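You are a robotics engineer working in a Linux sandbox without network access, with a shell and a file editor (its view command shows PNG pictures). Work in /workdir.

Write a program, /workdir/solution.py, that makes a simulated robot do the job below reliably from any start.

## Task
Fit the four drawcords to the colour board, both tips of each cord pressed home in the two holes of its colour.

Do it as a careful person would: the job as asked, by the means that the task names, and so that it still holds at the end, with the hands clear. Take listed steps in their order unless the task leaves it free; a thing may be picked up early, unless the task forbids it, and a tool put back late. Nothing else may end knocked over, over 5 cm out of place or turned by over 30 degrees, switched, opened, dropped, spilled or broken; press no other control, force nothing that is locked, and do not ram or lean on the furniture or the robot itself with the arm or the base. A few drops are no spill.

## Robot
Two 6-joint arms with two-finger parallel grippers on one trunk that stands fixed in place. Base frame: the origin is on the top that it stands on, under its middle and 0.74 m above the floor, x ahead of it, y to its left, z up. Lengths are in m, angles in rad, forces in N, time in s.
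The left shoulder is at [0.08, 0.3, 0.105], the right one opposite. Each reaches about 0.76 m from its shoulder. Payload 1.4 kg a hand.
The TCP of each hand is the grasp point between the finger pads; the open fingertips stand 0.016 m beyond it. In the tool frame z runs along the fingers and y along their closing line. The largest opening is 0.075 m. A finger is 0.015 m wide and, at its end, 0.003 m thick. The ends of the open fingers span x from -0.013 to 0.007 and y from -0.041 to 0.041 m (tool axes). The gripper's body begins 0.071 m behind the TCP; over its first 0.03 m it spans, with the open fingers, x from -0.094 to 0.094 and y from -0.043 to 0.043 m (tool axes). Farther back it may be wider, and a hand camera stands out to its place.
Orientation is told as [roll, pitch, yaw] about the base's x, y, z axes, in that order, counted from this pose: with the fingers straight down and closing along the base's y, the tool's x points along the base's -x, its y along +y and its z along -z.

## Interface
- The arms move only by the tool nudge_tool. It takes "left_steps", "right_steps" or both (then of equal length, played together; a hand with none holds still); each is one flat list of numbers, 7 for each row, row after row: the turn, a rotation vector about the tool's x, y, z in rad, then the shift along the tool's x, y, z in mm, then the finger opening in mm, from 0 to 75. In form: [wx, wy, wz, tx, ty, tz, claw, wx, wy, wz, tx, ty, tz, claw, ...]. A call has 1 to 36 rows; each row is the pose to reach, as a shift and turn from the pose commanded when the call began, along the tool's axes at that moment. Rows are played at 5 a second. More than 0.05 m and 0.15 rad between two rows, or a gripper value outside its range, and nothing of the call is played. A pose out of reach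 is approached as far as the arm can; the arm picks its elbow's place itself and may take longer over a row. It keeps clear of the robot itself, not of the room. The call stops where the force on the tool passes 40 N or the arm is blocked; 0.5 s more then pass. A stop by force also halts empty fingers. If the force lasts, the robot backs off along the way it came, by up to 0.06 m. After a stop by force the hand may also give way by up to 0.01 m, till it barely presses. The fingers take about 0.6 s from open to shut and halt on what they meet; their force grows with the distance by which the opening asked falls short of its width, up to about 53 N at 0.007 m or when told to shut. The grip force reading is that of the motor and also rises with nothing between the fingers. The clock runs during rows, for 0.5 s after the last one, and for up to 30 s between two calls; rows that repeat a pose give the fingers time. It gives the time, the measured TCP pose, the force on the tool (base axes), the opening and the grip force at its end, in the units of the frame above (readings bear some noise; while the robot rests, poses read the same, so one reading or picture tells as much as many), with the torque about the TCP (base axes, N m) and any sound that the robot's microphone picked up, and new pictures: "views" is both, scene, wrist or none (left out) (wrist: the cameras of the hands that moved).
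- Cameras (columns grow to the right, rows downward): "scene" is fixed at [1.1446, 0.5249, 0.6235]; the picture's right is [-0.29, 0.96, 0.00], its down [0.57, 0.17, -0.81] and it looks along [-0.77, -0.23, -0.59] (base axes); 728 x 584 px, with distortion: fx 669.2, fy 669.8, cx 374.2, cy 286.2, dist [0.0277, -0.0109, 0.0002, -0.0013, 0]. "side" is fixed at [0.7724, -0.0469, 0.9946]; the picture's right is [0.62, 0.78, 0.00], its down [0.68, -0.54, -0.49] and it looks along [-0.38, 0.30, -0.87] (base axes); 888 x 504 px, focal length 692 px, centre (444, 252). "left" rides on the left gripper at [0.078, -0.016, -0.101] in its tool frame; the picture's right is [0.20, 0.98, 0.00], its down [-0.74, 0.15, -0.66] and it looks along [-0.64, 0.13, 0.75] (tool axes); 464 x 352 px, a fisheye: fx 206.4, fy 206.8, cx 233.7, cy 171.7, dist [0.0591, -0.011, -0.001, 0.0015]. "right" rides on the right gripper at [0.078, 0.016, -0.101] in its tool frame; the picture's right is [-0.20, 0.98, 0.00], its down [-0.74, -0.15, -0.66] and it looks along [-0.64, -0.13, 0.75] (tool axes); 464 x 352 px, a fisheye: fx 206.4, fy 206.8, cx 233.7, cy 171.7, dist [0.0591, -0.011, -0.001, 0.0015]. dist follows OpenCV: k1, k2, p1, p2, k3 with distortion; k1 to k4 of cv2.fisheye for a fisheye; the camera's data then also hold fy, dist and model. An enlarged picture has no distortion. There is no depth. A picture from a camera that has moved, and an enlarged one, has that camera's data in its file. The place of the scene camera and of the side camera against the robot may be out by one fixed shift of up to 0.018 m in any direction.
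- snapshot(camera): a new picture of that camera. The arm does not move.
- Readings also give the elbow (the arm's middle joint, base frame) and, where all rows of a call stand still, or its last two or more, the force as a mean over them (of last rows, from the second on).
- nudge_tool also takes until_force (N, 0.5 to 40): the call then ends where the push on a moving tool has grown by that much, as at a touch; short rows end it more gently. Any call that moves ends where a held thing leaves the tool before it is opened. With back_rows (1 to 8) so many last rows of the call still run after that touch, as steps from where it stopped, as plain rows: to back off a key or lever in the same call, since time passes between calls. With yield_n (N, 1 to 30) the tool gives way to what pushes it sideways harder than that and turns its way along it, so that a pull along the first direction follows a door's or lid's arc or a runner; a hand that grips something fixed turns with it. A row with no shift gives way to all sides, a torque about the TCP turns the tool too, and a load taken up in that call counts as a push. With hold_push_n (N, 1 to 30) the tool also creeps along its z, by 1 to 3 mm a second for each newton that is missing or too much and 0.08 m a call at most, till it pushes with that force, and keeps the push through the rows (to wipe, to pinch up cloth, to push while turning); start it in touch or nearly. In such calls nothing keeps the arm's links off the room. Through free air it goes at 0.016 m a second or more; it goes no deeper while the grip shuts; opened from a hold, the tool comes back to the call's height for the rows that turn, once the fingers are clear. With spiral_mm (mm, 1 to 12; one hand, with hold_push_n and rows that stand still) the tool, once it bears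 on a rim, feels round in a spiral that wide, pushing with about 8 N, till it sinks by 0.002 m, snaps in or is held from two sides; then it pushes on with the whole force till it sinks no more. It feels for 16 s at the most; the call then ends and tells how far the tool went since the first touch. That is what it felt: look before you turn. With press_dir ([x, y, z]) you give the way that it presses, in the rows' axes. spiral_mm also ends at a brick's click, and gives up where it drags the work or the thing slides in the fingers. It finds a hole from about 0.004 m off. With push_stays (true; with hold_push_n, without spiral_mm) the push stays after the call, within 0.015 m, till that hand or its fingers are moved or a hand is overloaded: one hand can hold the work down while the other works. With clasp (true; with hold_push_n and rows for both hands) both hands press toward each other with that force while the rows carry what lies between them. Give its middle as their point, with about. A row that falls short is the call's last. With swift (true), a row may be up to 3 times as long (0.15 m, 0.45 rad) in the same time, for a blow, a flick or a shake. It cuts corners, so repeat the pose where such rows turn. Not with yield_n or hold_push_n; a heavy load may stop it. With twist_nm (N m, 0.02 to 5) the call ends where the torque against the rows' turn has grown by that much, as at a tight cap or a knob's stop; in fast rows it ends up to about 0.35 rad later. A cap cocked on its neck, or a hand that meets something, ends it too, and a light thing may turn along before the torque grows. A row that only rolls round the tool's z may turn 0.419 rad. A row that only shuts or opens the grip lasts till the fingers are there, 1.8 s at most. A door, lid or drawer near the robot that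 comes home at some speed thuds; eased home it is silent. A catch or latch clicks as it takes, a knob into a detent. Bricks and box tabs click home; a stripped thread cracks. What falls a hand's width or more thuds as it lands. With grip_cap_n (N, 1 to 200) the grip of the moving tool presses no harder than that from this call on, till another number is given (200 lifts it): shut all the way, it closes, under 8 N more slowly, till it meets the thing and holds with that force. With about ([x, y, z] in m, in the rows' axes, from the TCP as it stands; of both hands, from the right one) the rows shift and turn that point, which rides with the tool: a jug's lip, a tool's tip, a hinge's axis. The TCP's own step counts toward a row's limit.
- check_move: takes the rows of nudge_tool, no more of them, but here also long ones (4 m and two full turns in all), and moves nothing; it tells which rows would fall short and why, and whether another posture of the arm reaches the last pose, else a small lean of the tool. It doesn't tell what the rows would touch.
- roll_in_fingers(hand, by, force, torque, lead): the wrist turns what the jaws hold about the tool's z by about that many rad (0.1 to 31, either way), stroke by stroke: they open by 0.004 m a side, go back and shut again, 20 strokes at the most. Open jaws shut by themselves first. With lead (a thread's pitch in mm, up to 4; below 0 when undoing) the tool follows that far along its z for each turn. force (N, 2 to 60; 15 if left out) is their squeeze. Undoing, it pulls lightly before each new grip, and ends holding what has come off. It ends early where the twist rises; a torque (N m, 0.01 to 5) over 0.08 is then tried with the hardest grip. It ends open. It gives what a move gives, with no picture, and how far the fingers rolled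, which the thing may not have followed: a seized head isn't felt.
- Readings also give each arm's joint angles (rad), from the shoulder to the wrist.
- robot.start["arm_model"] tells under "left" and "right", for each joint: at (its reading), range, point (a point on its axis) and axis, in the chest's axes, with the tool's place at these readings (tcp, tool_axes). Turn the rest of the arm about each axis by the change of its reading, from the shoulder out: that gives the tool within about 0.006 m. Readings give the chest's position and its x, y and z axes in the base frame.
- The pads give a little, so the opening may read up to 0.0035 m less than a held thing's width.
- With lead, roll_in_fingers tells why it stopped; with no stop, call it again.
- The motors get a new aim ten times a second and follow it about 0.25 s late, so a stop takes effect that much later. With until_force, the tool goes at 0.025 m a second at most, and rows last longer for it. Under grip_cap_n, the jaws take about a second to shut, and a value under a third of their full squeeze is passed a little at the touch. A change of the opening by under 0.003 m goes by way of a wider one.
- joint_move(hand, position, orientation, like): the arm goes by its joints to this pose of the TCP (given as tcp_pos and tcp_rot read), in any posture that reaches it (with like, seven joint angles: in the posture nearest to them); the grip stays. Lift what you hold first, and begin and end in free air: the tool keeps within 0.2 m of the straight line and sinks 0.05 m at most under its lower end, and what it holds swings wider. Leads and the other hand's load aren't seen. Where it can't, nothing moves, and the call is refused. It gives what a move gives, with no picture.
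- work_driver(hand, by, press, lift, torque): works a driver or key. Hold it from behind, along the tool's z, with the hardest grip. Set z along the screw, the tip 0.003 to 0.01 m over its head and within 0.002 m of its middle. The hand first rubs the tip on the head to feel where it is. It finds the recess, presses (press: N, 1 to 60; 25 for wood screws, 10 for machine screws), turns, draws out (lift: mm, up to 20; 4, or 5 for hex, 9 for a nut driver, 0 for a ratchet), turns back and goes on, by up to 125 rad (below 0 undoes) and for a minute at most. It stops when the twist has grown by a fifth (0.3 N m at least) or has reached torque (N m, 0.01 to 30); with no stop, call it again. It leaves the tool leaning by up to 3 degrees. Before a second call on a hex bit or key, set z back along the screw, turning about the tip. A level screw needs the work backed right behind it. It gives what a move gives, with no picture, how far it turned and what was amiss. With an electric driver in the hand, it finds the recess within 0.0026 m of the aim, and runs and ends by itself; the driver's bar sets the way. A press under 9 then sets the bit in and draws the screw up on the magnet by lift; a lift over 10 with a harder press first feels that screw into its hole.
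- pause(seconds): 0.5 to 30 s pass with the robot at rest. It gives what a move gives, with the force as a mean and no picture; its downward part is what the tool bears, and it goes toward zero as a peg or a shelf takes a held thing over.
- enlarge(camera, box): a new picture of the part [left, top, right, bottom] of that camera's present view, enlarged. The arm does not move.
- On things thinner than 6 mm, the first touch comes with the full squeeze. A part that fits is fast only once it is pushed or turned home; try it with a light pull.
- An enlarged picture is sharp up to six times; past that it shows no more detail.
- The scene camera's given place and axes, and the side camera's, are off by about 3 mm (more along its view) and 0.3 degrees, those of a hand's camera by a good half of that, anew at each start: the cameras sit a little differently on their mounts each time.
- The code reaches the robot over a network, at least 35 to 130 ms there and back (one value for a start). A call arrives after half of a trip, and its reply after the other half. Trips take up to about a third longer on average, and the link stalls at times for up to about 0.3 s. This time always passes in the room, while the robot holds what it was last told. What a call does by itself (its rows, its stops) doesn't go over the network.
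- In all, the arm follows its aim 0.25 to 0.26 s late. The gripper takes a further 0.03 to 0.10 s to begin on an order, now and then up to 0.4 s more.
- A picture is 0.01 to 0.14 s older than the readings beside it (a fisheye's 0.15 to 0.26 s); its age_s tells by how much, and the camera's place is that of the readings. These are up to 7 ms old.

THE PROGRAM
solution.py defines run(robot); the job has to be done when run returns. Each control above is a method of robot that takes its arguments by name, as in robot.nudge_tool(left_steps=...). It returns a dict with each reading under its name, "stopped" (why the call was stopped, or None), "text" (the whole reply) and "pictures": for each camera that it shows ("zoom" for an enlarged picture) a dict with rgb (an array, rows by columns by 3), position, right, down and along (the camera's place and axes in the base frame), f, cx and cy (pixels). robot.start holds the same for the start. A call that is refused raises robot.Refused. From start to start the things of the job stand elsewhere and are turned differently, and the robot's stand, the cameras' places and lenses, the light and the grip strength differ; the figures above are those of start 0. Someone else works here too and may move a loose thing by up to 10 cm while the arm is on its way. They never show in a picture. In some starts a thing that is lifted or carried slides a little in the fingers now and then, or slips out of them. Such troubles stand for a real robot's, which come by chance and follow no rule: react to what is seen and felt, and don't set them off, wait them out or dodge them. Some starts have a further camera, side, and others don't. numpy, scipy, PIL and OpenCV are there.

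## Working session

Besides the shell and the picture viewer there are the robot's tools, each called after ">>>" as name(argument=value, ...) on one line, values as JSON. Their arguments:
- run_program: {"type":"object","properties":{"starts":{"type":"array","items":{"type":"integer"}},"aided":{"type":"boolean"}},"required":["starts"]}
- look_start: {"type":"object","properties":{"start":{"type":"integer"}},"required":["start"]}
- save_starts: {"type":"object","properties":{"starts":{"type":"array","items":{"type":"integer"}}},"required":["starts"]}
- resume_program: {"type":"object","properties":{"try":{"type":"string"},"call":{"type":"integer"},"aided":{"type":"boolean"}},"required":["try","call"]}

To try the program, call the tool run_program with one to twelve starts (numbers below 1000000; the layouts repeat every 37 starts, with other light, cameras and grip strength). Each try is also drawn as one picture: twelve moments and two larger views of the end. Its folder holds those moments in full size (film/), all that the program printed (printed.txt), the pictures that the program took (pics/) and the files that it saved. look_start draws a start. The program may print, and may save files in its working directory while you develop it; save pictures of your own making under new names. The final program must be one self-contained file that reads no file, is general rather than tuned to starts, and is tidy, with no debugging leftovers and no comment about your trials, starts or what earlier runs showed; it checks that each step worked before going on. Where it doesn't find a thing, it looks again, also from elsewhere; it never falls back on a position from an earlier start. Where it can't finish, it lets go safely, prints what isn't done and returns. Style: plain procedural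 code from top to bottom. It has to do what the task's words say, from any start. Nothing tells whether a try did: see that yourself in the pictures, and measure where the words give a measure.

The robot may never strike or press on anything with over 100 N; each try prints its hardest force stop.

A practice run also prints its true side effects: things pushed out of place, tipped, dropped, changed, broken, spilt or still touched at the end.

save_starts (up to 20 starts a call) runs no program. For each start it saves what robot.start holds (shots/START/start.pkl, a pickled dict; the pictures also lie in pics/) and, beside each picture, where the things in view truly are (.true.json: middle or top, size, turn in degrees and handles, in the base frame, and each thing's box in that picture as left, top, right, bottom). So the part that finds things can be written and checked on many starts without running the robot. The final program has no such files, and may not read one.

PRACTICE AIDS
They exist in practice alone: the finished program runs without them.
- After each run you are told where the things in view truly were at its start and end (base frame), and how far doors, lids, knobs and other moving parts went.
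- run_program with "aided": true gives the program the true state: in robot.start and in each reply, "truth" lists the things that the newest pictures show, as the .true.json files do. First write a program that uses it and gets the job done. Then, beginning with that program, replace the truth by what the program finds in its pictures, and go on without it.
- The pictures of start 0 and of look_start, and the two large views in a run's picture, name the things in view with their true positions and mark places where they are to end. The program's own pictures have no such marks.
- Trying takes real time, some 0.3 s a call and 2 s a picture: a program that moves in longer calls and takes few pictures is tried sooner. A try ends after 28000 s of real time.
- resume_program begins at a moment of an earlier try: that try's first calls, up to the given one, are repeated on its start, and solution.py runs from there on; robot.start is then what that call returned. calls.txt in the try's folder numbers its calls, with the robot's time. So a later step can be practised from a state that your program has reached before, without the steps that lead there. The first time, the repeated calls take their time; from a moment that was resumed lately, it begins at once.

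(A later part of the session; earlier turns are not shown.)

```bash
cd /workdir; mkdir -p viz dev; cat > dev/montage.py <<'E'
import sys,cv2,numpy as np
def montage(files,cols,out,scale=1.0,labels=None,crop=None):
    ims=[]
    for i,f in enumerate(files):
        im=cv2.imread(f) if isinstance(f,str) else f
        if crop: im=im[crop[1]:crop[3],crop[0]:crop[2]]
        if scale!=1: im=cv2.resize(im,None,fx=scale,fy=scale,interpolation=cv2.INTER_AREA if scale<1 else cv2.INTER_CUBIC)
        im=im.copy()
        lab=labels[i] if labels else (f.split('/')[-1] if isinstance(f,str) else str(i))
        cv2.putText(im,lab,(5,18),0,0.55,(0,0,0),3);cv2.putText(im,lab,(5,18),0,0.55,(0,255,255),1)
        ims.append(im)
    h=max(i.shape[0] for i in ims);w=max(i.shape[1] for i in ims)
    rows=(len(ims)+cols-1)//cols
    M=np.zeros((rows*h,cols*w,3),np.uint8)
    for i,im in enumerate(ims):
        r,c=divmod(i,cols);M[r*h:r*h+im.shape[0],c*w:c*w+im.shape[1]]=im
    cv2.imwrite(out,M)
if __name__=='__main__':
    montage(sys.argv[4:],int(sys.argv[2]),sys.argv[1],float(sys.argv[3]))
E
python3 -c "
import sys;sys.path.insert(0,'dev')
from montage import *
S=[1,2,3,5,6,7,8,9,10,11,12,14]
montage([f'shots/{s}/pics/000_scene.png' for s in S],4,'viz/m1.png',0.65,[str(s) for s in S])
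"
python3 - <<'E'
import pickle,json,os,numpy as np
for s in sorted(map(int,os.listdir('shots'))):
    st=pickle.load(open(f'shots/{s}/start.pkl','rb'))
    T=json.load(open(f'shots/{s}/pics/000_scene.true.json'))['things']
    p=st['pictures']
    print(s,list(p),p['scene']['position'],p['scene']['f'],p['scene']['rgb'].shape,p['left']['rgb'].shape,p['left']['f'],p['left'].get('model'),st['left_tcp_pos'])
    print('    ',' '.join(f"{t['name'][0]}({t['centre'][0]:.2f},{t['centre'][1]:.2f},{t['yaw']:.0f})" for t in T if 'tip' in t['name']), set(t['name'] for t in T if 'cord' not in t['name'] and 'mailer' not in t['name']))
E
```

```text
0 ['scene', 'right', 'left', 'side'] [1.1446 0.5249 0.6235] 669.2 (584, 728, 3) (352, 464, 3) 206.4 fisheye [0.3966, 0.2942, 0.1225]
     g(0.59,0.28,60) g(0.61,0.31,60) r(0.35,0.05,43) r(0.38,0.08,43) b(0.69,0.42,29) b(0.73,0.44,29) o(0.49,0.18,60) o(0.51,0.22,60) {'label feeder', 'label'}
1 ['scene', 'right', 'left', 'side'] [ 1.0823 -0.004   0.7945] 758.0 (584, 728, 3) (352, 464, 3) 206.4 fisheye [0.3967, 0.2945, 0.1156]
     g(0.67,0.27,48) g(0.69,0.31,48) r(0.30,0.08,62) r(0.32,0.12,62) b(0.68,0.41,78) b(0.69,0.45,78) o(0.50,0.18,20) o(0.54,0.20,21) {'label feeder', 'label'}
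2 ['scene', 'right', 'left', 'side'] [ 0.6982 -0.4514  0.7917] 719.3 (584, 728, 3) (352, 464, 3) 206.4 fisheye [0.162, 0.5412, 0.1241]
     g(0.57,0.43,59) g(0.59,0.46,59) r(0.35,0.04,49) r(0.38,0.07,48) b(0.70,0.44,73) b(0.72,0.48,73) o(0.45,0.15,83) o(0.46,0.19,83) {'stock carton'}
3 ['scene', 'right', 'left', 'side'] [1.5106 0.4053 0.769 ] 784.2 (584, 728, 3) (352, 464, 3) 206.4 fisheye [0.3984, 0.295, 0.1161]
     g(0.61,0.25,70) g(0.63,0.29,70) r(0.30,0.05,52) r(0.33,0.08,52) b(0.65,0.39,22) b(0.69,0.40,22) o(0.47,0.12,39) o(0.50,0.14,39) {'label feeder', 'label'}
5 ['scene', 'right', 'left', 'side'] [ 1.1296 -0.1797  0.6867] 754.4 (584, 728, 3) (352, 464, 3) 206.4 fisheye [0.3987, 0.2944, 0.118]
     g(0.55,0.47,69) g(0.56,0.51,69) r(0.36,0.01,23) r(0.40,0.03,23) b(0.75,0.38,27) b(0.79,0.40,27) o(0.35,0.11,52) o(0.37,0.15,52) {'label feeder', 'label'}
6 ['scene', 'right', 'left', 'side'] [1.0802 0.1574 0.839 ] 784.2 (584, 728, 3) (352, 464, 3) 206.4 fisheye [0.3916, 0.2947, 0.1173]
     g(0.58,0.27,31) g(0.61,0.29,31) r(0.28,0.11,12) r(0.32,0.12,12) b(0.69,0.44,35) b(0.73,0.46,35) o(0.44,0.18,36) o(0.47,0.21,34) {'label feeder', 'label'}
7 ['scene', 'right', 'left', 'side'] [ 0.6056 -0.4286  0.845 ] 723.5 (584, 728, 3) (352, 464, 3) 206.4 fisheye [0.1613, 0.5418, 0.114]
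     g(0.55,0.44,67) g(0.56,0.48,67) r(0.41,0.05,25) r(0.45,0.07,25) b(0.60,0.52,68) b(0.61,0.56,68) o(0.44,0.16,65) o(0.46,0.20,65) {'stock carton'}
8 ['scene', 'right', 'left', 'side'] [1.2423 0.3485 0.6423] 682.2 (584, 728, 3) (352, 464, 3) 206.4 fisheye [0.1609, 0.5417, 0.1152]
     g(0.55,0.29,32) g(0.58,0.31,32) r(0.31,0.06,10) r(0.35,0.07,10) b(0.69,0.45,57) b(0.71,0.48,57) o(0.49,0.15,77) o(0.50,0.19,78) {'stock carton'}
9 ['scene', 'right', 'left', 'side'] [ 1.0222 -0.2847  0.7431] 728.5 (584, 728, 3) (352, 464, 3) 206.4 fisheye [0.398, 0.2941, 0.126]
     g(0.58,0.27,49) g(0.61,0.30,50) r(0.21,0.14,37) r(0.24,0.16,37) b(0.73,0.42,46) b(0.76,0.45,46) o(0.42,0.17,27) o(0.46,0.19,27) {'label feeder', 'label'}
10 ['scene', 'right', 'left', 'side'] [ 1.0469 -0.1331  0.7808] 724.3 (584, 728, 3) (352, 464, 3) 206.4 fisheye [0.3986, 0.2939, 0.1252]
     g(0.59,0.30,54) g(0.61,0.34,54) r(0.21,0.10,38) r(0.24,0.13,38) b(0.72,0.37,66) b(0.73,0.41,66) o(0.40,0.14,12) o(0.44,0.15,12) {'label feeder', 'label'}
11 ['scene', 'right', 'left', 'side'] [0.5898 0.8856 0.8562] 646.4 (584, 728, 3) (352, 464, 3) 206.4 fisheye [0.1609, 0.541, 0.1149]
     g(0.61,0.42,69) g(0.63,0.46,69) r(0.33,0.03,42) r(0.36,0.07,50) b(0.59,0.52,49) b(0.62,0.55,49) o(0.45,0.12,76) o(0.46,0.16,73) {'stock carton'}
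12 ['scene', 'right', 'left', 'side'] [0.8881 0.7904 0.7667] 642.6 (584, 728, 3) (352, 464, 3) 206.4 fisheye [0.161, 0.5419, 0.1135]
     g(0.65,0.35,60) g(0.67,0.39,60) r(0.26,0.14,43) r(0.29,0.16,43) b(0.62,0.47,50) b(0.65,0.50,50) o(0.47,0.10,44) o(0.50,0.13,44) {'stock carton'}
14 ['scene', 'right', 'left', 'side'] [ 0.261  -0.3267  0.9576] 784.2 (584, 728, 3) (352, 464, 3) 206.4 fisheye [0.1614, 0.5406, 0.1241]
     g(0.63,0.27,71) g(0.65,0.31,71) r(0.34,0.06,51) r(0.37,0.09,51) b(0.69,0.47,40) b(0.72,0.50,40) o(0.49,0.10,73) o(0.50,0.14,73) {'stock carton'}
15 ['scene', 'right', 'left', 'side'] [ 0.4445 -0.4591  0.8495] 784.2 (584, 728, 3) (352, 464, 3) 206.4 fisheye [0.1601, 0.5407, 0.1237]
     g(0.59,0.36,18) g(0.63,0.38,18) r(0.39,0.05,42) r(0.42,0.08,42) b(0.62,0.50,27) b(0.66,0.52,27) o(0.50,0.20,12) o(0.54,0.21,12) {'stock carton'}
16 ['scene', 'right', 'left', 'side'] [1.1031 0.1452 0.821 ] 734.5 (584, 728, 3) (352, 464, 3) 206.4 fisheye [0.3972, 0.2944, 0.1158]
     g(0.61,0.35,26) g(0.65,0.37,26) r(0.26,0.08,59) r(0.28,0.12,59) b(0.76,0.38,84) b(0.77,0.42,84) o(0.35,0.09,33) o(0.38,0.11,33) {'label feeder', 'label'}
17 ['scene', 'right', 'left', 'side'] [ 1.1978 -0.1498  0.6237] 580.9 (584, 728, 3) (352, 464, 3) 206.4 fisheye [0.3984, 0.2949, 0.1254]
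     g(0.52,0.46,45) g(0.55,0.49,45) r(0.34,0.05,53) r(0.36,0.08,53) b(0.74,0.41,26) b(0.78,0.43,26) o(0.30,0.11,52) o(0.32,0.14,52) {'label feeder', 'label'}
18 ['scene', 'right', 'left', 'side'] [ 0.9511 -0.4302  0.6459] 732.0 (584, 728, 3) (352, 464, 3) 206.4 fisheye [0.3988, 0.2945, 0.1204]
     g(0.64,0.24,61) g(0.66,0.28,61) r(0.30,0.05,29) r(0.34,0.07,29) b(0.68,0.41,64) b(0.69,0.45,64) o(0.36,0.15,48) o(0.39,0.18,48) {'label feeder', 'label'}
19 ['scene', 'right', 'left', 'side'] [1.1827 0.4973 0.6548] 748.6 (584, 728, 3) (352, 464, 3) 206.4 fisheye [0.1612, 0.5448, 0.1072]
     g(0.62,0.37,29) g(0.66,0.39,29) r(0.27,0.05,71) r(0.28,0.09,71) b(0.65,0.46,17) b(0.69,0.47,17) o(0.45,0.15,71) o(0.47,0.19,71) {'stock carton'}
20 ['scene', 'right', 'left', 'side'] [1.1942 0.0912 0.7404] 784.2 (584, 728, 3) (352, 464, 3) 206.4 fisheye [0.3964, 0.295, 0.1153]
     g(0.59,0.33,69) g(0.61,0.37,69) r(0.30,0.06,28) r(0.33,0.08,28) b(0.66,0.48,31) b(0.70,0.50,31) o(0.33,0.17,38) o(0.36,0.19,38) {'label feeder', 'label'}
21 ['scene', 'right', 'left', 'side'] [1.1676 0.4646 0.6676] 784.2 (584, 728, 3) (352, 464, 3) 206.4 fisheye [0.1582, 0.5428, 0.1194]
     g(0.57,0.45,36) g(0.61,0.47,36) r(0.36,0.01,19) r(0.40,0.02,19) b(0.66,0.31,79) b(0.67,0.35,79) o(0.43,0.16,53) o(0.46,0.20,53) {'stock carton'}
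22 ['scene', 'right', 'left', 'side'] [0.9893 0.4197 0.9212] 629.8 (584, 728, 3) (352, 464, 3) 206.4 fisheye [0.159, 0.538, 0.1185]
     g(0.60,0.39,45) g(0.63,0.42,45) r(0.26,0.15,28) r(0.30,0.17,28) b(0.68,0.46,42) b(0.71,0.49,42) o(0.44,0.14,78) o(0.45,0.18,78) {'stock carton'}
23 ['scene', 'right', 'left', 'side'] [1.5518 0.3721 0.8209] 784.2 (584, 728, 3) (352, 464, 3) 206.4 fisheye [0.1622, 0.5416, 0.1294]
     g(0.58,0.37,36) g(0.62,0.40,36) r(0.45,0.09,65) r(0.47,0.12,65) b(0.68,0.48,45) b(0.70,0.52,45) o(0.49,0.19,57) o(0.51,0.23,57) {'stock carton'}
24 ['scene', 'right', 'left', 'side'] [0.2917 0.6385 0.8743] 591.4 (584, 728, 3) (352, 464, 3) 206.4 fisheye [0.3966, 0.2945, 0.1095]
     g(0.65,0.31,66) g(0.67,0.35,66) r(0.24,0.15,62) r(0.25,0.19,63) b(0.70,0.31,43) b(0.73,0.34,43) o(0.33,0.14,64) o(0.35,0.17,64) {'label feeder', 'label'}
25 ['scene', 'right', 'left', 'side'] [1.2223 0.3484 0.6842] 784.2 (584, 728, 3) (352, 464, 3) 206.4 fisheye [0.3959, 0.2942, 0.1153]
     g(0.55,0.26,43) g(0.58,0.28,43) r(0.43,0.07,67) r(0.45,0.11,67) b(0.58,0.53,36) b(0.62,0.55,36) o(0.48,0.16,40) o(0.51,0.19,41) {'label feeder', 'label'}
26 ['scene', 'right', 'left', 'side'] [ 1.1918 -0.1184  0.6014] 773.5 (584, 728, 3) (352, 464, 3) 206.4 fisheye [0.3965, 0.2947, 0.1212]
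     g(0.58,0.43,57) g(0.60,0.46,57) r(0.35,0.01,42) r(0.38,0.03,42) b(0.69,0.35,69) b(0.70,0.39,69) o(0.32,0.17,13) o(0.36,0.18,13) {'label feeder', 'label'}
27 ['scene', 'right', 'left', 'side'] [ 0.7607 -0.2791  0.898 ] 686.8 (584, 728, 3) (352, 464, 3) 206.4 fisheye [0.1609, 0.5426, 0.1176]
     g(0.59,0.33,55) g(0.62,0.37,55) r(0.30,0.04,14) r(0.34,0.04,14) b(0.68,0.38,73) b(0.69,0.42,73) o(0.35,0.10,50) o(0.38,0.13,49) {'stock carton'}
28 ['scene', 'right', 'left', 'side'] [1.0828 0.1029 0.824 ] 748.8 (584, 728, 3) (352, 464, 3) 206.4 fisheye [0.3985, 0.2954, 0.1255]
     g(0.67,0.29,49) g(0.69,0.32,49) r(0.22,0.11,6) r(0.27,0.12,6) b(0.73,0.38,19) b(0.77,0.39,19) o(0.33,0.18,28) o(0.37,0.20,28) {'label feeder', 'label'}
29 ['scene', 'right', 'left', 'side'] [1.2792 0.189  0.6176] 784.2 (584, 728, 3) (352, 464, 3) 206.4 fisheye [0.3977, 0.2951, 0.1156]
     g(0.57,0.26,52) g(0.60,0.29,53) r(0.39,0.04,71) r(0.40,0.08,71) b(0.61,0.48,12) b(0.65,0.49,12) o(0.46,0.13,37) o(0.50,0.15,37) {'label feeder', 'label'}
30 ['scene', 'right', 'left', 'side'] [1.1646 0.234  0.7785] 784.2 (584, 728, 3) (352, 464, 3) 206.4 fisheye [0.1606, 0.5442, 0.1195]
     g(0.62,0.33,49) g(0.65,0.36,49) r(0.26,0.11,40) r(0.29,0.13,40) b(0.64,0.51,18) b(0.68,0.52,18) o(0.48,0.11,74) o(0.49,0.15,74) {'stock carton'}
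31 ['scene', 'right', 'left', 'side'] [0.6484 0.7856 0.9264] 598.3 (584, 728, 3) (352, 464, 3) 206.4 fisheye [0.1598, 0.5364, 0.1248]
     g(0.58,0.41,75) g(0.59,0.45,75) r(0.21,0.10,36) r(0.25,0.12,36) b(0.59,0.52,81) b(0.60,0.56,81) o(0.47,0.17,21) o(0.51,0.18,22) {'stock carton'}
32 ['scene', 'right', 'left', 'side'] [1.0772 0.3775 0.8225] 652.1 (584, 728, 3) (352, 464, 3) 206.4 fisheye [0.1622, 0.5416, 0.1238]
     g(0.53,0.46,47) g(0.56,0.49,47) r(0.26,0.15,63) r(0.28,0.18,63) b(0.70,0.39,38) b(0.73,0.42,38) o(0.45,0.13,75) o(0.47,0.17,75) {'stock carton'}
33 ['scene', 'right', 'left', 'side'] [ 0.8417 -0.3494  0.7994] 696.2 (584, 728, 3) (352, 464, 3) 206.4 fisheye [0.1618, 0.541, 0.1288]
     g(0.62,0.29,51) g(0.65,0.33,51) r(0.24,0.11,61) r(0.26,0.14,61) b(0.64,0.47,73) b(0.65,0.51,73) o(0.41,0.07,75) o(0.42,0.11,75) {'stock carton'}
34 ['scene', 'right', 'left', 'side'] [ 1.392  -0.5387  1.3434] 784.2 (584, 728, 3) (352, 464, 3) 206.4 fisheye [0.3929, 0.2947, 0.1116]
     g(0.61,0.34,63) g(0.63,0.38,63) r(0.38,0.06,9) r(0.43,0.07,9) b(0.72,0.38,49) b(0.75,0.41,49) o(0.35,0.18,13) o(0.39,0.19,12) {'label feeder', 'label'}
35 ['scene', 'right', 'left', 'side'] [ 1.1705 -0.1365  0.6245] 760.9 (584, 728, 3) (352, 464, 3) 206.4 fisheye [0.3934, 0.2941, 0.116]
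     g(0.61,0.38,78) g(0.62,0.42,78) r(0.34,0.04,73) r(0.35,0.08,73) b(0.72,0.34,43) b(0.75,0.37,43) o(0.32,0.18,19) o(0.36,0.19,19) {'label feeder', 'label'}
36 ['scene', 'right', 'left', 'side'] [1.4415 0.1786 0.952 ] 784.2 (584, 728, 3) (352, 464, 3) 206.4 fisheye [0.3982, 0.2948, 0.1109]
     g(0.62,0.25,50) g(0.65,0.28,50) r(0.25,0.15,74) r(0.27,0.19,74) b(0.74,0.38,35) b(0.77,0.40,35) o(0.50,0.19,52) o(0.52,0.22,53) {'label feeder', 'label'}
41 ['scene', 'right', 'left', 'side'] [ 0.9079 -0.3663  0.7242] 705.0 (584, 728, 3) (352, 464, 3) 206.4 fisheye [0.1613, 0.5418, 0.1138]
     g(0.61,0.37,25) g(0.64,0.38,24) r(0.31,0.04,23) r(0.35,0.06,23) b(0.69,0.42,27) b(0.73,0.43,27) o(0.28,0.13,55) o(0.30,0.16,55) {'stock carton'}
50 ['scene', 'right', 'left', 'side'] [1.2093 0.1705 0.6788] 784.2 (584, 728, 3) (352, 464, 3) 206.4 fisheye [0.1584, 0.5394, 0.1199]
     g(0.66,0.34,38) g(0.70,0.36,38) r(0.42,0.10,51) r(0.45,0.13,51) b(0.69,0.43,46) b(0.71,0.46,46) o(0.36,0.10,73) o(0.37,0.14,73) {'stock carton'}
```

View /workdir/viz/m1.png

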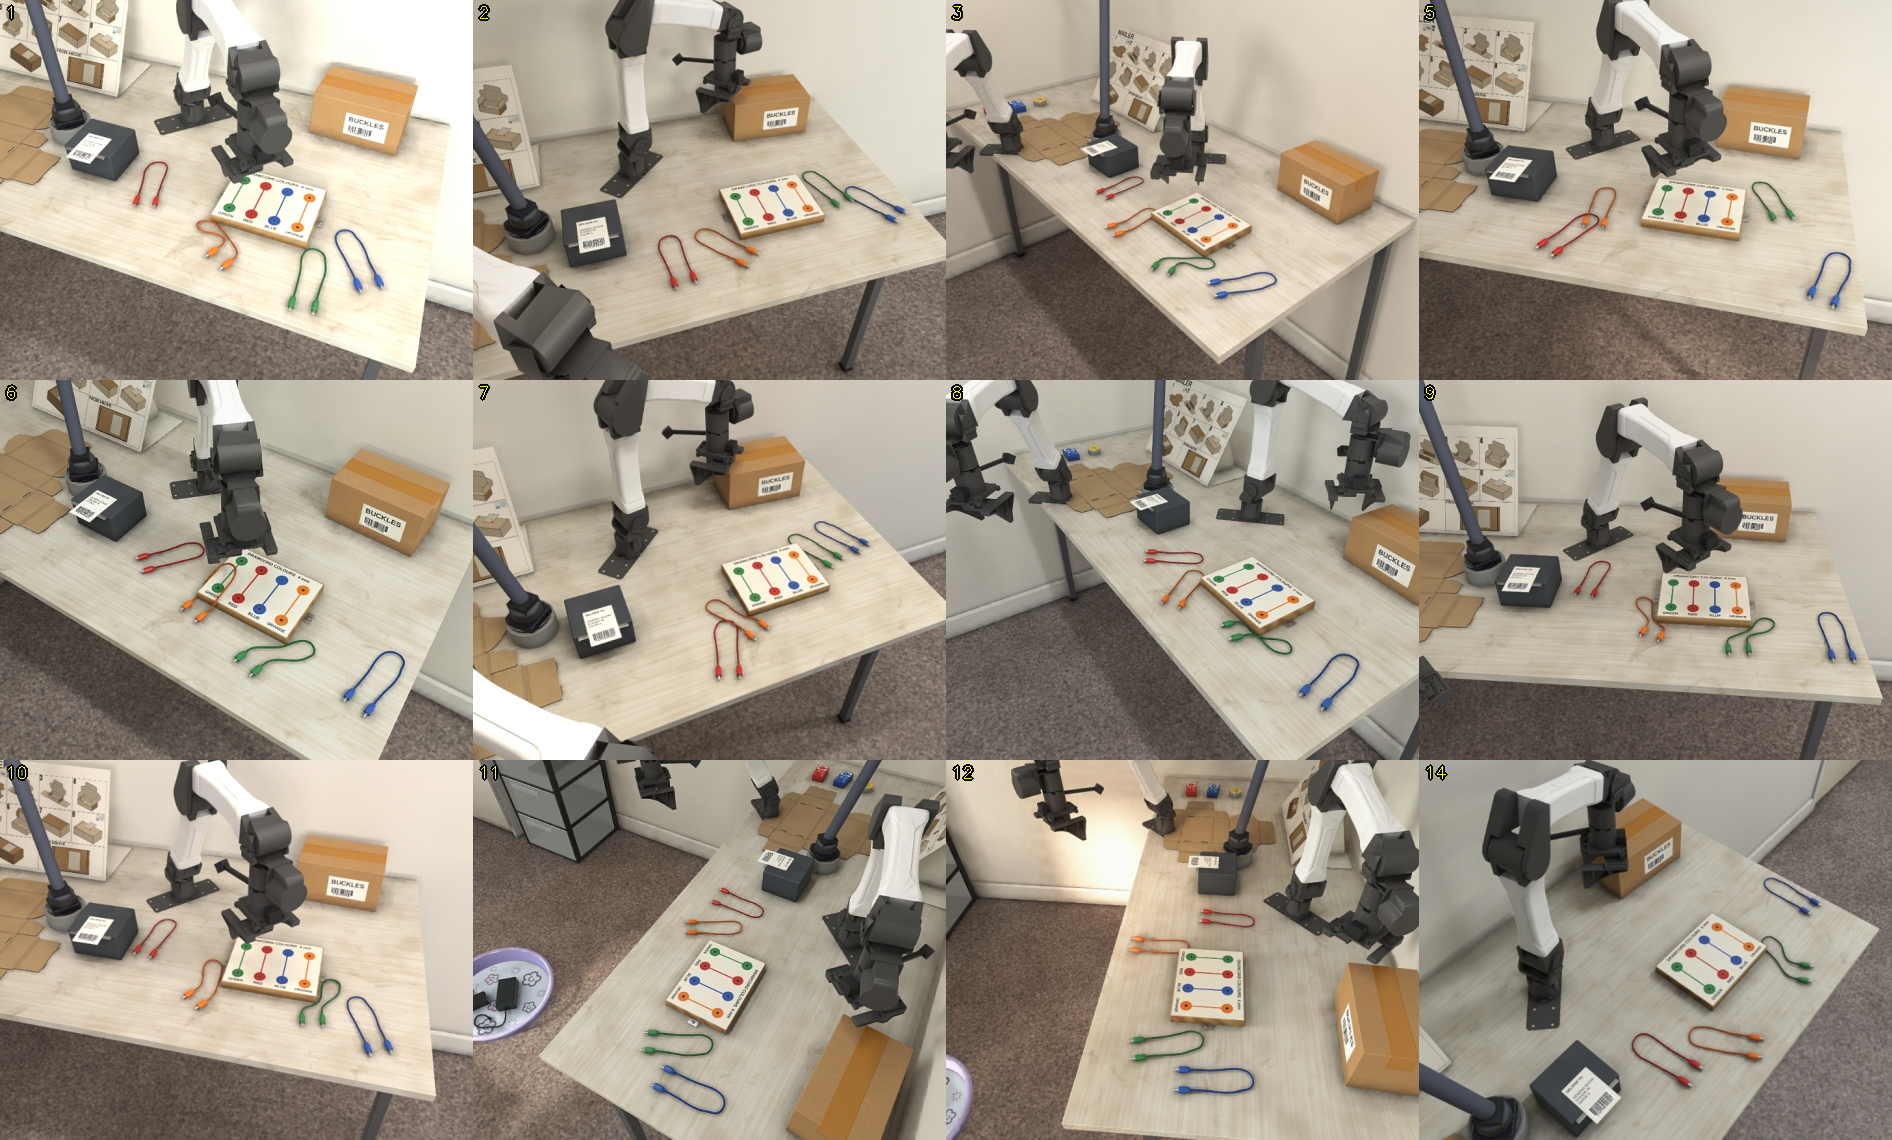

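```bash
cd /workdir; python3 -c "
import sys;sys.path.insert(0,'dev')
from montage import *
S=list(range(15,37))+[41,50]
montage([f'shots/{s}/pics/000_scene.png' for s in S],6,'viz/m1.png',0.45,[str(s) for s in S])
"
cat > solution.py <<'E'
import numpy as np, pickle
def run(robot):
    import inspect
    print([a for a in dir(robot) if not a.startswith('__')])
    print(robot.start.keys())
    r=robot.enlarge(camera='side',box=[420,330,570,415]); print(r['text']); print({k:v for k,v in r['pictures']['zoom'].items() if k!='rgb'}, r['pictures']['zoom']['rgb'].shape)
    r=robot.enlarge(camera='scene',box=[300,260,500,420]); print({k:v for k,v in r['pictures']['zoom'].items() if k!='rgb'}, r['pictures']['zoom']['rgb'].shape)
    r=robot.enlarge(camera='scene',box=[370,465,470,545])
    r=robot.enlarge(camera='left',box=[160,10,360,200]); print({k:v for k,v in r['pictures']['zoom'].items() if k!='rgb'}, r['pictures']['zoom']['rgb'].shape)
    r=robot.enlarge(camera='left',box=[250,40,320,120]); print({k:v for k,v in r['pictures']['zoom'].items() if k!='rgb'}, r['pictures']['zoom']['rgb'].shape)
    r=robot.nudge_tool(left_steps=[0,0,0,0,0,-30,0]*4,views='wrist'); print(r['text']); print(r.keys())
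    r=robot.enlarge(camera='left',box=[180,100,320,220])
    r=robot.check_move(left_steps=[0,0,0,-600,0,0,0]); print(r)
    r=robot.check_move(left_steps=[0,1.57,0,0,0,0,0]); print(r)
    r=robot.check_move(left_steps=[0,-1.57,0,0,0,0,0]); print(r)
E
```

```text
(no output)
```

View /workdir/viz/m1.png

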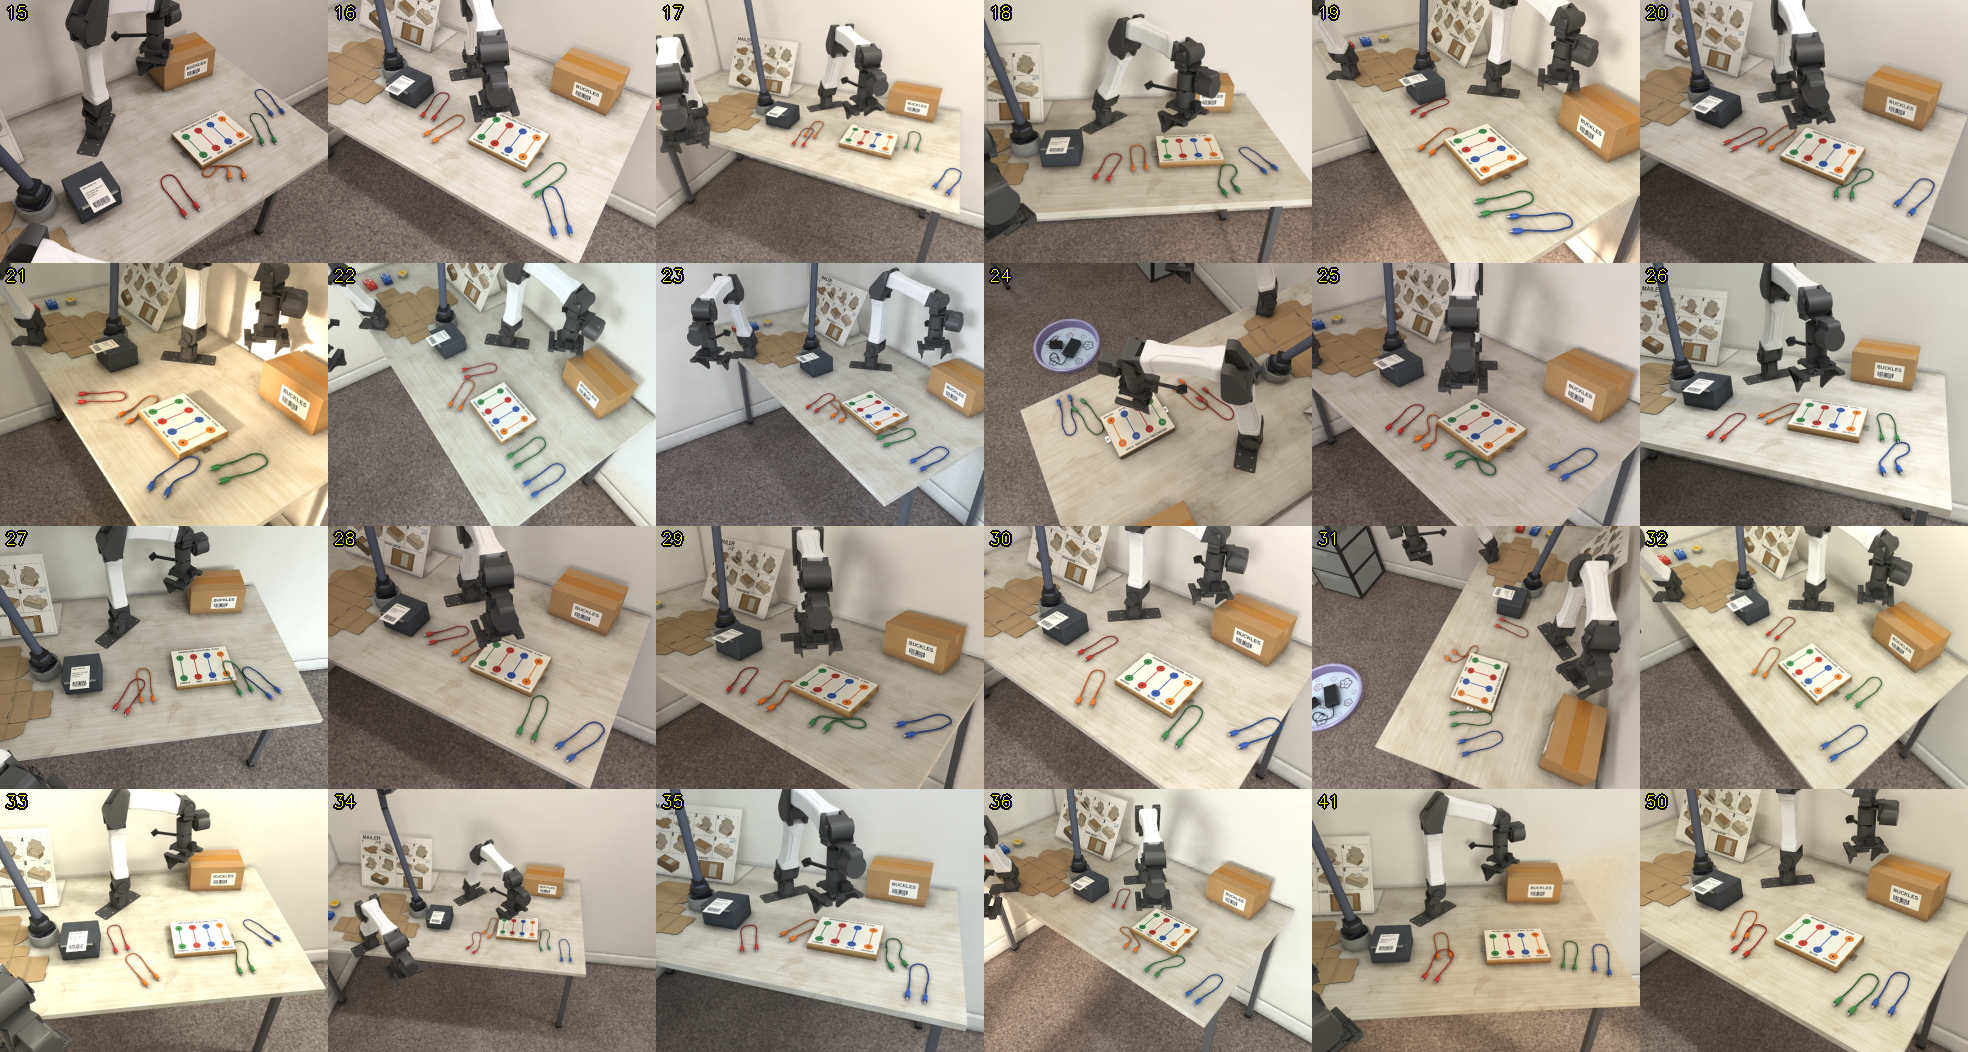

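>>> run_program(starts=[0], aided=true)

```text
start 0: the program ran to its end; ended at 2 s after 10 calls; force stops 0; side effects: none; picture: runs/003_start0/film.png
truly, at the start (base frame, m): green drawcord middle [0.575, 0.359, 0.003]; green cord tip middle [0.593, 0.276, 0.006], turned 60.0 degrees; green cord tip middle [0.614, 0.313, 0.006], turned 60.0 degrees; red drawcord middle [0.31, 0.123, 0.003]; red cord tip middle [0.349, 0.049, 0.006], turned 43.0 degrees; red cord tip middle [0.38, 0.077, 0.006], turned 43.0 degrees; blue drawcord middle [0.674, 0.5, 0.003]; blue cord tip middle [0.695, 0.419, 0.006], turned 29.0 degrees; blue cord tip middle [0.732, 0.44, 0.006], turned 29.0 degrees; orange drawcord middle [0.426, 0.201, 0.003]; orange cord tip middle [0.49, 0.183, 0.006], turned 60.0 degrees; orange cord tip middle [0.511, 0.219, 0.006], turned 60.0 degrees; mailer right front ear middle [0.107, -0.21, 0.002], turned to -0.0 degrees (shut 90.0, open 0.0); label middle [0.168, 0.023, 0.075], turned 45.0 degrees; label feeder middle [0.141, 0.05, 0.038], turned 45.0 degrees; mailer right inner wall middle [0.098, -0.1, 0.002], turned to 0.0 degrees (shut 90.0, open 0.0)
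truly, at the end (base frame, m): green drawcord middle [0.575, 0.359, 0.003]; green cord tip middle [0.593, 0.276, 0.006], turned 60.0 degrees; green cord tip middle [0.614, 0.313, 0.006], turned 60.0 degrees; red drawcord middle [0.31, 0.123, 0.003]; red cord tip middle [0.349, 0.049, 0.006], turned 43.0 degrees; red cord tip middle [0.38, 0.077, 0.006], turned 43.0 degrees; blue drawcord middle [0.674, 0.5, 0.003]; blue cord tip middle [0.695, 0.419, 0.006], turned 29.0 degrees; blue cord tip middle [0.732, 0.44, 0.006], turned 29.0 degrees; orange drawcord middle [0.426, 0.201, 0.003]; orange cord tip middle [0.49, 0.183, 0.006], turned 60.0 degrees; orange cord tip middle [0.511, 0.219, 0.006], turned 60.0 degrees; mailer right front ear middle [0.107, -0.21, 0.002], turned to -0.0 degrees (shut 90.0, open 0.0); label middle [0.168, 0.023, 0.075], turned 45.0 degrees; label feeder middle [0.141, 0.05, 0.038], turned 45.0 degrees; mailer right inner wall middle [0.098, -0.1, 0.002], turned to 0.0 degrees (shut 90.0, open 0.0)
truly, parts that move: mailer right front ear turns from 90 (shut) to 0 (open) degrees: -0 at the start, -0 to -0 on the way, -0 at the end; mailer right inner wall turns from 90 (shut) to 0 (open) degrees: 0 at the start, 0 to 0 on the way, 0 at the end
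0.002], [0.559, 0.41, 0.002], [0.572, 0.289, 0.006]], 'top_z': 0.006}, {'name': 'green cord tip', 'centre': [0.593, 0.276, 0.006], 'size': [0.012, 0.012, 0.032], 'yaw': 60.0, 'tilt': 90, 'foot_top_z': [0.0, 0.012]}, {'name': 'green cord tip', 'centre': [0.614, 0.313, 0.006], 'size': [0.012, 0.012, 0.032], 'yaw': 60.0, 'tilt': 90, 'foot_top_z': [0.0, 0.012]}, {'name': 'red drawcord', 'centre': [0.31, 0.123, 0.003], 'corners': [[0.37, 0.089, 0.006], [0.291, 0.171, 0.002], [0.266, 0.146, 0.002], [0.339, 0.06, 0.006]], 'top_z': 0.006}, {'name': 'red cord tip', 'centre': [0.349, 0.049, 0.006], 'size': [0.012, 0.012, 0.032], 'yaw': 43.0, 'tilt': 90, 'foot_top_z': [0.0, 0.012]}, {'name': 'red cord tip', 'centre': [0.38, 0.077, 0.006], 'size': [0.012, 0.012, 0.032], 'yaw': 43.0, 'tilt': 90, 'foot_top_z': [0.0, 0.012]}, {'name': 'blue drawcord', 'centre': [0.674, 0.5, 0.003], 'corners': [[0.725, 0.453, 0.006], [0.663, 0.552, 0.002], [0.636, 0.538, 0.002], [0.688, 0.433, 0.006]], 'top_z': 0.006}, {'name': 'blue cord tip', 'centre': [0.695, 0.419, 0.006], 'size': [0.012, 0.012, 0.032], 'yaw': 29.0, 'tilt': 90, 'foot_top_z': [0.0, 0.012]}, {'name': 'blue cord tip', 'centre': [0.732, 0.44, 0.006], 'size': [0.012, 0.012, 0.032], 'yaw': 29.0, 'tilt': 90, 'foot_top_z': [0.0, 0.012]}, {'name': 'orange drawcord', 'centre': [0.426, 0.201, 0.003], 'corners': [[0.498, 0.227, 0.006], [0.494, 0.229, 0.006], [0.374, 0.196, 0.002], [0.376, 0.173, 0.002]], 'top_z': 0.006}, {'name': 'orange cord tip', 'centre': [0.49, 0.183, 0.006], 'size': [0.012, 0.012, 0.032], 'yaw': 60.0, 'tilt': 90, 'foot_top_z': [0.0, 0.012]}, {'name': 'orange cord tip', 'centre': [0.511, 0.219, 0.006], 'size': [0.012, 0.012, 0.032], 'yaw': 60.0, 'tilt': 90, 'foot_top_z': [0.0, 0.012]}, {'name': 'mailer right front ear', 'centre':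 [0.107, -0.21, 0.002], 'handles': [[0.118, -0.193, 0.002]], 'moves': 'turns', 'axis': [0.71, -0.71, 0.0], 'pivot': [0.091, -0.229, 0.002], 'now': -0.0, 'shut_open': [90.0, 0.0]}, {'name': 'label', 'centre': [0.168, 0.023, 0.075], 'size': [0.06, 0.088, 0.0], 'yaw': 45.0, 'tilt': 0, 'foot_top_z': [0.074, 0.076]}, {'name': 'label feeder', 'centre': [0.141, 0.05, 0.038], 'size': [0.12, 0.118, 0.075], 'yaw': 45.0, 'tilt': 0, 'foot_top_z': [0.0, 0.075]}, {'name': 'mailer right inner wall', 'centre': [0.098, -0.1, 0.002], 'handles': [[0.113, -0.085, 0.002]], 'moves': 'turns', 'axis': [0.71, -0.71, 0.0], 'pivot': [0.078, -0.12, 0.002], 'now': 0.0, 'shut_open': [90.0, 0.0]}], 'pictures': {}}
```

```bash
cd /workdir; ls -R runs | head -50; cut -c1-900 runs/003_start0/printed.txt; cat runs/003_start0/calls.txt
```

```text
runs:
003_start0

runs/003_start0:
calls.txt
film
film.png
pics
printed.txt
solution.py

runs/003_start0/film:
00_0s.png
01_0s.png
02_0s.png
03_0s.png
04_0s.png
05_0s.png
06_2s.png
07_2s.png
08_2s.png
09_2s.png
10_2s.png
11_2s.png

runs/003_start0/pics:
000_left.json
000_left.png
000_right.json
000_right.png
000_scene.json
000_scene.png
000_side.json
000_side.png
001_zoom.json
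001_zoom.png
002_zoom.json
002_zoom.png
003_zoom.json
003_zoom.png
004_zoom.json
004_zoom.png
005_zoom.json
005_zoom.png
006_left.json
006_left.png
007_zoom.json
007_zoom.png
['Refused', '_answer', '_n', 'start']
dict_keys(['stopped', 'text', 'time_s', 'left_tcp_pos', 'left_tcp_rot', 'left_force', 'left_torque', 'left_opening', 'left_grasp_force', 'left_joint angles', 'left_elbow', 'right_tcp_pos', 'right_tcp_rot', 'right_force', 'right_torque', 'right_opening', 'right_grasp_force', 'right_joint angles', 'right_elbow', 'chest position', 'chest axes', 'truth', 'pictures', 'arm_model'])
5.92 times; it has an f, cx and cy of its own
{'position': array([ 0.7724, -0.0469,  0.9946]), 'right': array([0.6234, 0.7819, 0.    ]), 'down': array([ 0.6821, -0.5438, -0.4889]), 'along': array([-0.3822,  0.3048, -0.8724]), 'f': 4098.8, 'cx': 142.1, 'cy': -461.4, 'age_s': 0.016} (504, 888, 3)
{'position': array([1.1446, 0.5249, 0.6235]), 'right': array([-0.2887,  0.9574,  0.    ]), 'down': array([ 0.5675,  0.1711, -0.8054]), 'along': array([-0.7711, -0.2325, -0.5927]), 'f': 2435.6, 'cx': 269.9, 'cy': 95.2, 'age_s': 0.021} (581, 728, 3)
{'position': array([0.3212, 0.279 , 0.2245]), 'right': array([-0.2032,  0.979 , -0.0108]), 'down': array([0.7483, 0.1624, 0.6431]), 'along': array([ 0.6315,  0.1225, -0.7657]), 'f': 352.3, 'cx': 160.0, 'cy': 399.0, 'age_s': 0.16} (464, 464, 3)
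{'position': array([0.3212, 0.279 , 0.2245]), 'right': array([-0.2032,  0.979 , -0.0108]), 'down': array([0.7483, 0.1624, 0.6431]), 'along': array([ 0.6315,  0.1225, -0.7657]), 'f': 912.1, 'cx': -33.6, 'cy': 696.3, 'age_s': 0.173} (464, 464, 3)
time_s: 1.8
left_tcp_pos: [0.3965, 0.2941, 0.1507]
left_tcp_rot: [-0.012, 0.002, 0.002]
left_force: [-1.9, 0.1, -0.9]
left_mean force: [-2.62, -0.05, -1.41]
left_torque: [0.0, -0.05, 0.01]
left_opening: 0.0001
left_grasp_force: 41.4
left_joint angles: [0.01, 0.443, 0.0, 1.176, 1.522, 1.559, 0.01]
left_elbow: [0.1913, 0.299, 0.3429]
right_tcp_pos: [0.3995, -0.2943, 0.1201]
right_tcp_rot: [0.012, 0.016, -0.002]
right_force: [0.1, -0.4, -0.3]
right_mean force: [0.17, 0.07, 0.06]
right_torque: [-0.03, -0.01, 0.01]
right_opening: 0.075
right_grasp_force: 0.1
right_joint angles: [0.009, 0.454, 0.0, 1.288, 1.415, 1.559, 0.01]
right_elbow: [0.1971, -0.2983, 0.3417]
left joints allow a turn about the tool's z of: [0.0, 0.0]
chest position: [-0.0001, -0.0001, 0.105]
chest axes: [[1.0, 0.0, 0.0], [0.0, 1.0, 0.0], [0.0, 0.0, 1.0]]
dict_keys(['stopped', 'text', 'time_s', 'left_tcp_pos', 'left_tcp_rot', 'left_force', 'left_mean force', 'left_torque', 'left_opening', 'left_grasp_force', 'left_joint angles', 'left_elbow', 'right_tcp_pos', 'right_tcp_rot', 'right_force', 'right_mean force', 'right_torque', 'right_opening', 'right_grasp_force', 'right_joint angles', 'right_elbow', "left joints allow a turn about the tool's z of", 'chest position', 'chest axes', 'truth', 'pictures'])
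{'stopped': None, 'text': 'left hand would fall short: row 1 (row 1: joint 4 at its end (1 is at the shoulder); short by 0.601 m and 0.0 rad; no clear posture reaches the last pose from here)', 'left hand would fall short': 'row 1 (row 1: joint 4 at its end (1 is at the shoulder); short by 0.601 m and 0.0 rad; no clear posture reaches the last pose from here)', 'truth': [{'name': 'green drawcord', 'centre': [0.575, 0.359, 0.003], 'corners': [[0.58, 0.284, 0.006], [0.582, 0.416, 0.002], [0.559, 0.41, 0.002], [0.572, 0.289, 0.006]], 'top_z': 0.006}, {'name': 'green cord tip', 'centre': [0.593, 0.276, 0.006], 'size': [0.012, 0.012, 0.032], 'yaw': 60.0, 'tilt': 90, 'foot_top_z': [0.0, 0.012]}, {'name': 'green cord tip', 'centre': [0.614, 0.313, 0.006], 'size': [0.012, 0.012, 0.032], 'yaw': 60.0, 'tilt': 90, 'foot_top_z': [0.0, 0.012]}, {'name': 'red drawcord', 'centre': [0.31, 0.123, 0.003],
{'stopped': None, 'text': 'left hand would fall short: row 1 (row 1: joint 4 at its end (1 is at the shoulder); short by 0.002 m and 1.571 rad; no clear posture reaches the last pose from here)', 'left hand would fall short': 'row 1 (row 1: joint 4 at its end (1 is at the shoulder); short by 0.002 m and 1.571 rad; no clear posture reaches the last pose from here)', 'truth': [{'name': 'green drawcord', 'centre': [0.575, 0.359, 0.003], 'corners': [[0.58, 0.284, 0.006], [0.582, 0.416, 0.002], [0.559, 0.41, 0.002], [0.572, 0.289, 0.006]], 'top_z': 0.006}, {'name': 'green cord tip', 'centre': [0.593, 0.276, 0.006], 'size': [0.012, 0.012, 0.032], 'yaw': 60.0, 'tilt': 90, 'foot_top_z': [0.0, 0.012]}, {'name': 'green cord tip', 'centre': [0.614, 0.313, 0.006], 'size': [0.012, 0.012, 0.032], 'yaw': 60.0, 'tilt': 90, 'foot_top_z': [0.0, 0.012]}, {'name': 'red drawcord', 'centre': [0.31, 0.123, 0.0
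{'stopped': None, 'text': 'every row is in reach', 'every row is in reach': '', 'truth': [{'name': 'green drawcord', 'centre': [0.575, 0.359, 0.003], 'corners': [[0.58, 0.284, 0.006], [0.582, 0.416, 0.002], [0.559, 0.41, 0.002], [0.572, 0.289, 0.006]], 'top_z': 0.006}, {'name': 'green cord tip', 'centre': [0.593, 0.276, 0.006], 'size': [0.012, 0.012, 0.032], 'yaw': 60.0, 'tilt': 90, 'foot_top_z': [0.0, 0.012]}, {'name': 'green cord tip', 'centre': [0.614, 0.313, 0.006], 'size': [0.012, 0.012, 0.032], 'yaw': 60.0, 'tilt': 90, 'foot_top_z': [0.0, 0.012]}, {'name': 'red drawcord', 'centre': [0.31, 0.123, 0.003], 'corners': [[0.37, 0.089, 0.006], [0.291, 0.171, 0.002], [0.266, 0.146, 0.002], [0.339, 0.06, 0.006]], 'top_z': 0.006}, {'name': 'red cord tip', 'centre': [0.349, 0.049, 0.006], 'size': [0.012, 0.012, 0.032], 'yaw': 43.0, 'tilt': 90, 'foot_top_z': [0.0, 0.012]}, {'name': 'red cord t
1 0.1 s enlarge
2 0.2 s enlarge
3 0.2 s enlarge
4 0.3 s enlarge
5 0.4 s enlarge
6 1.8 s nudge_tool
7 1.9 s enlarge
8 2.0 s check_move
9 2.0 s check_move
10 2.1 s check_move
```

```bash
cd /workdir; P=runs/003_start0/pics; python3 dev/montage.py viz/m1.png 3 0.8 $P/00[1-57]_zoom.png
```

```text
(no output)
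```

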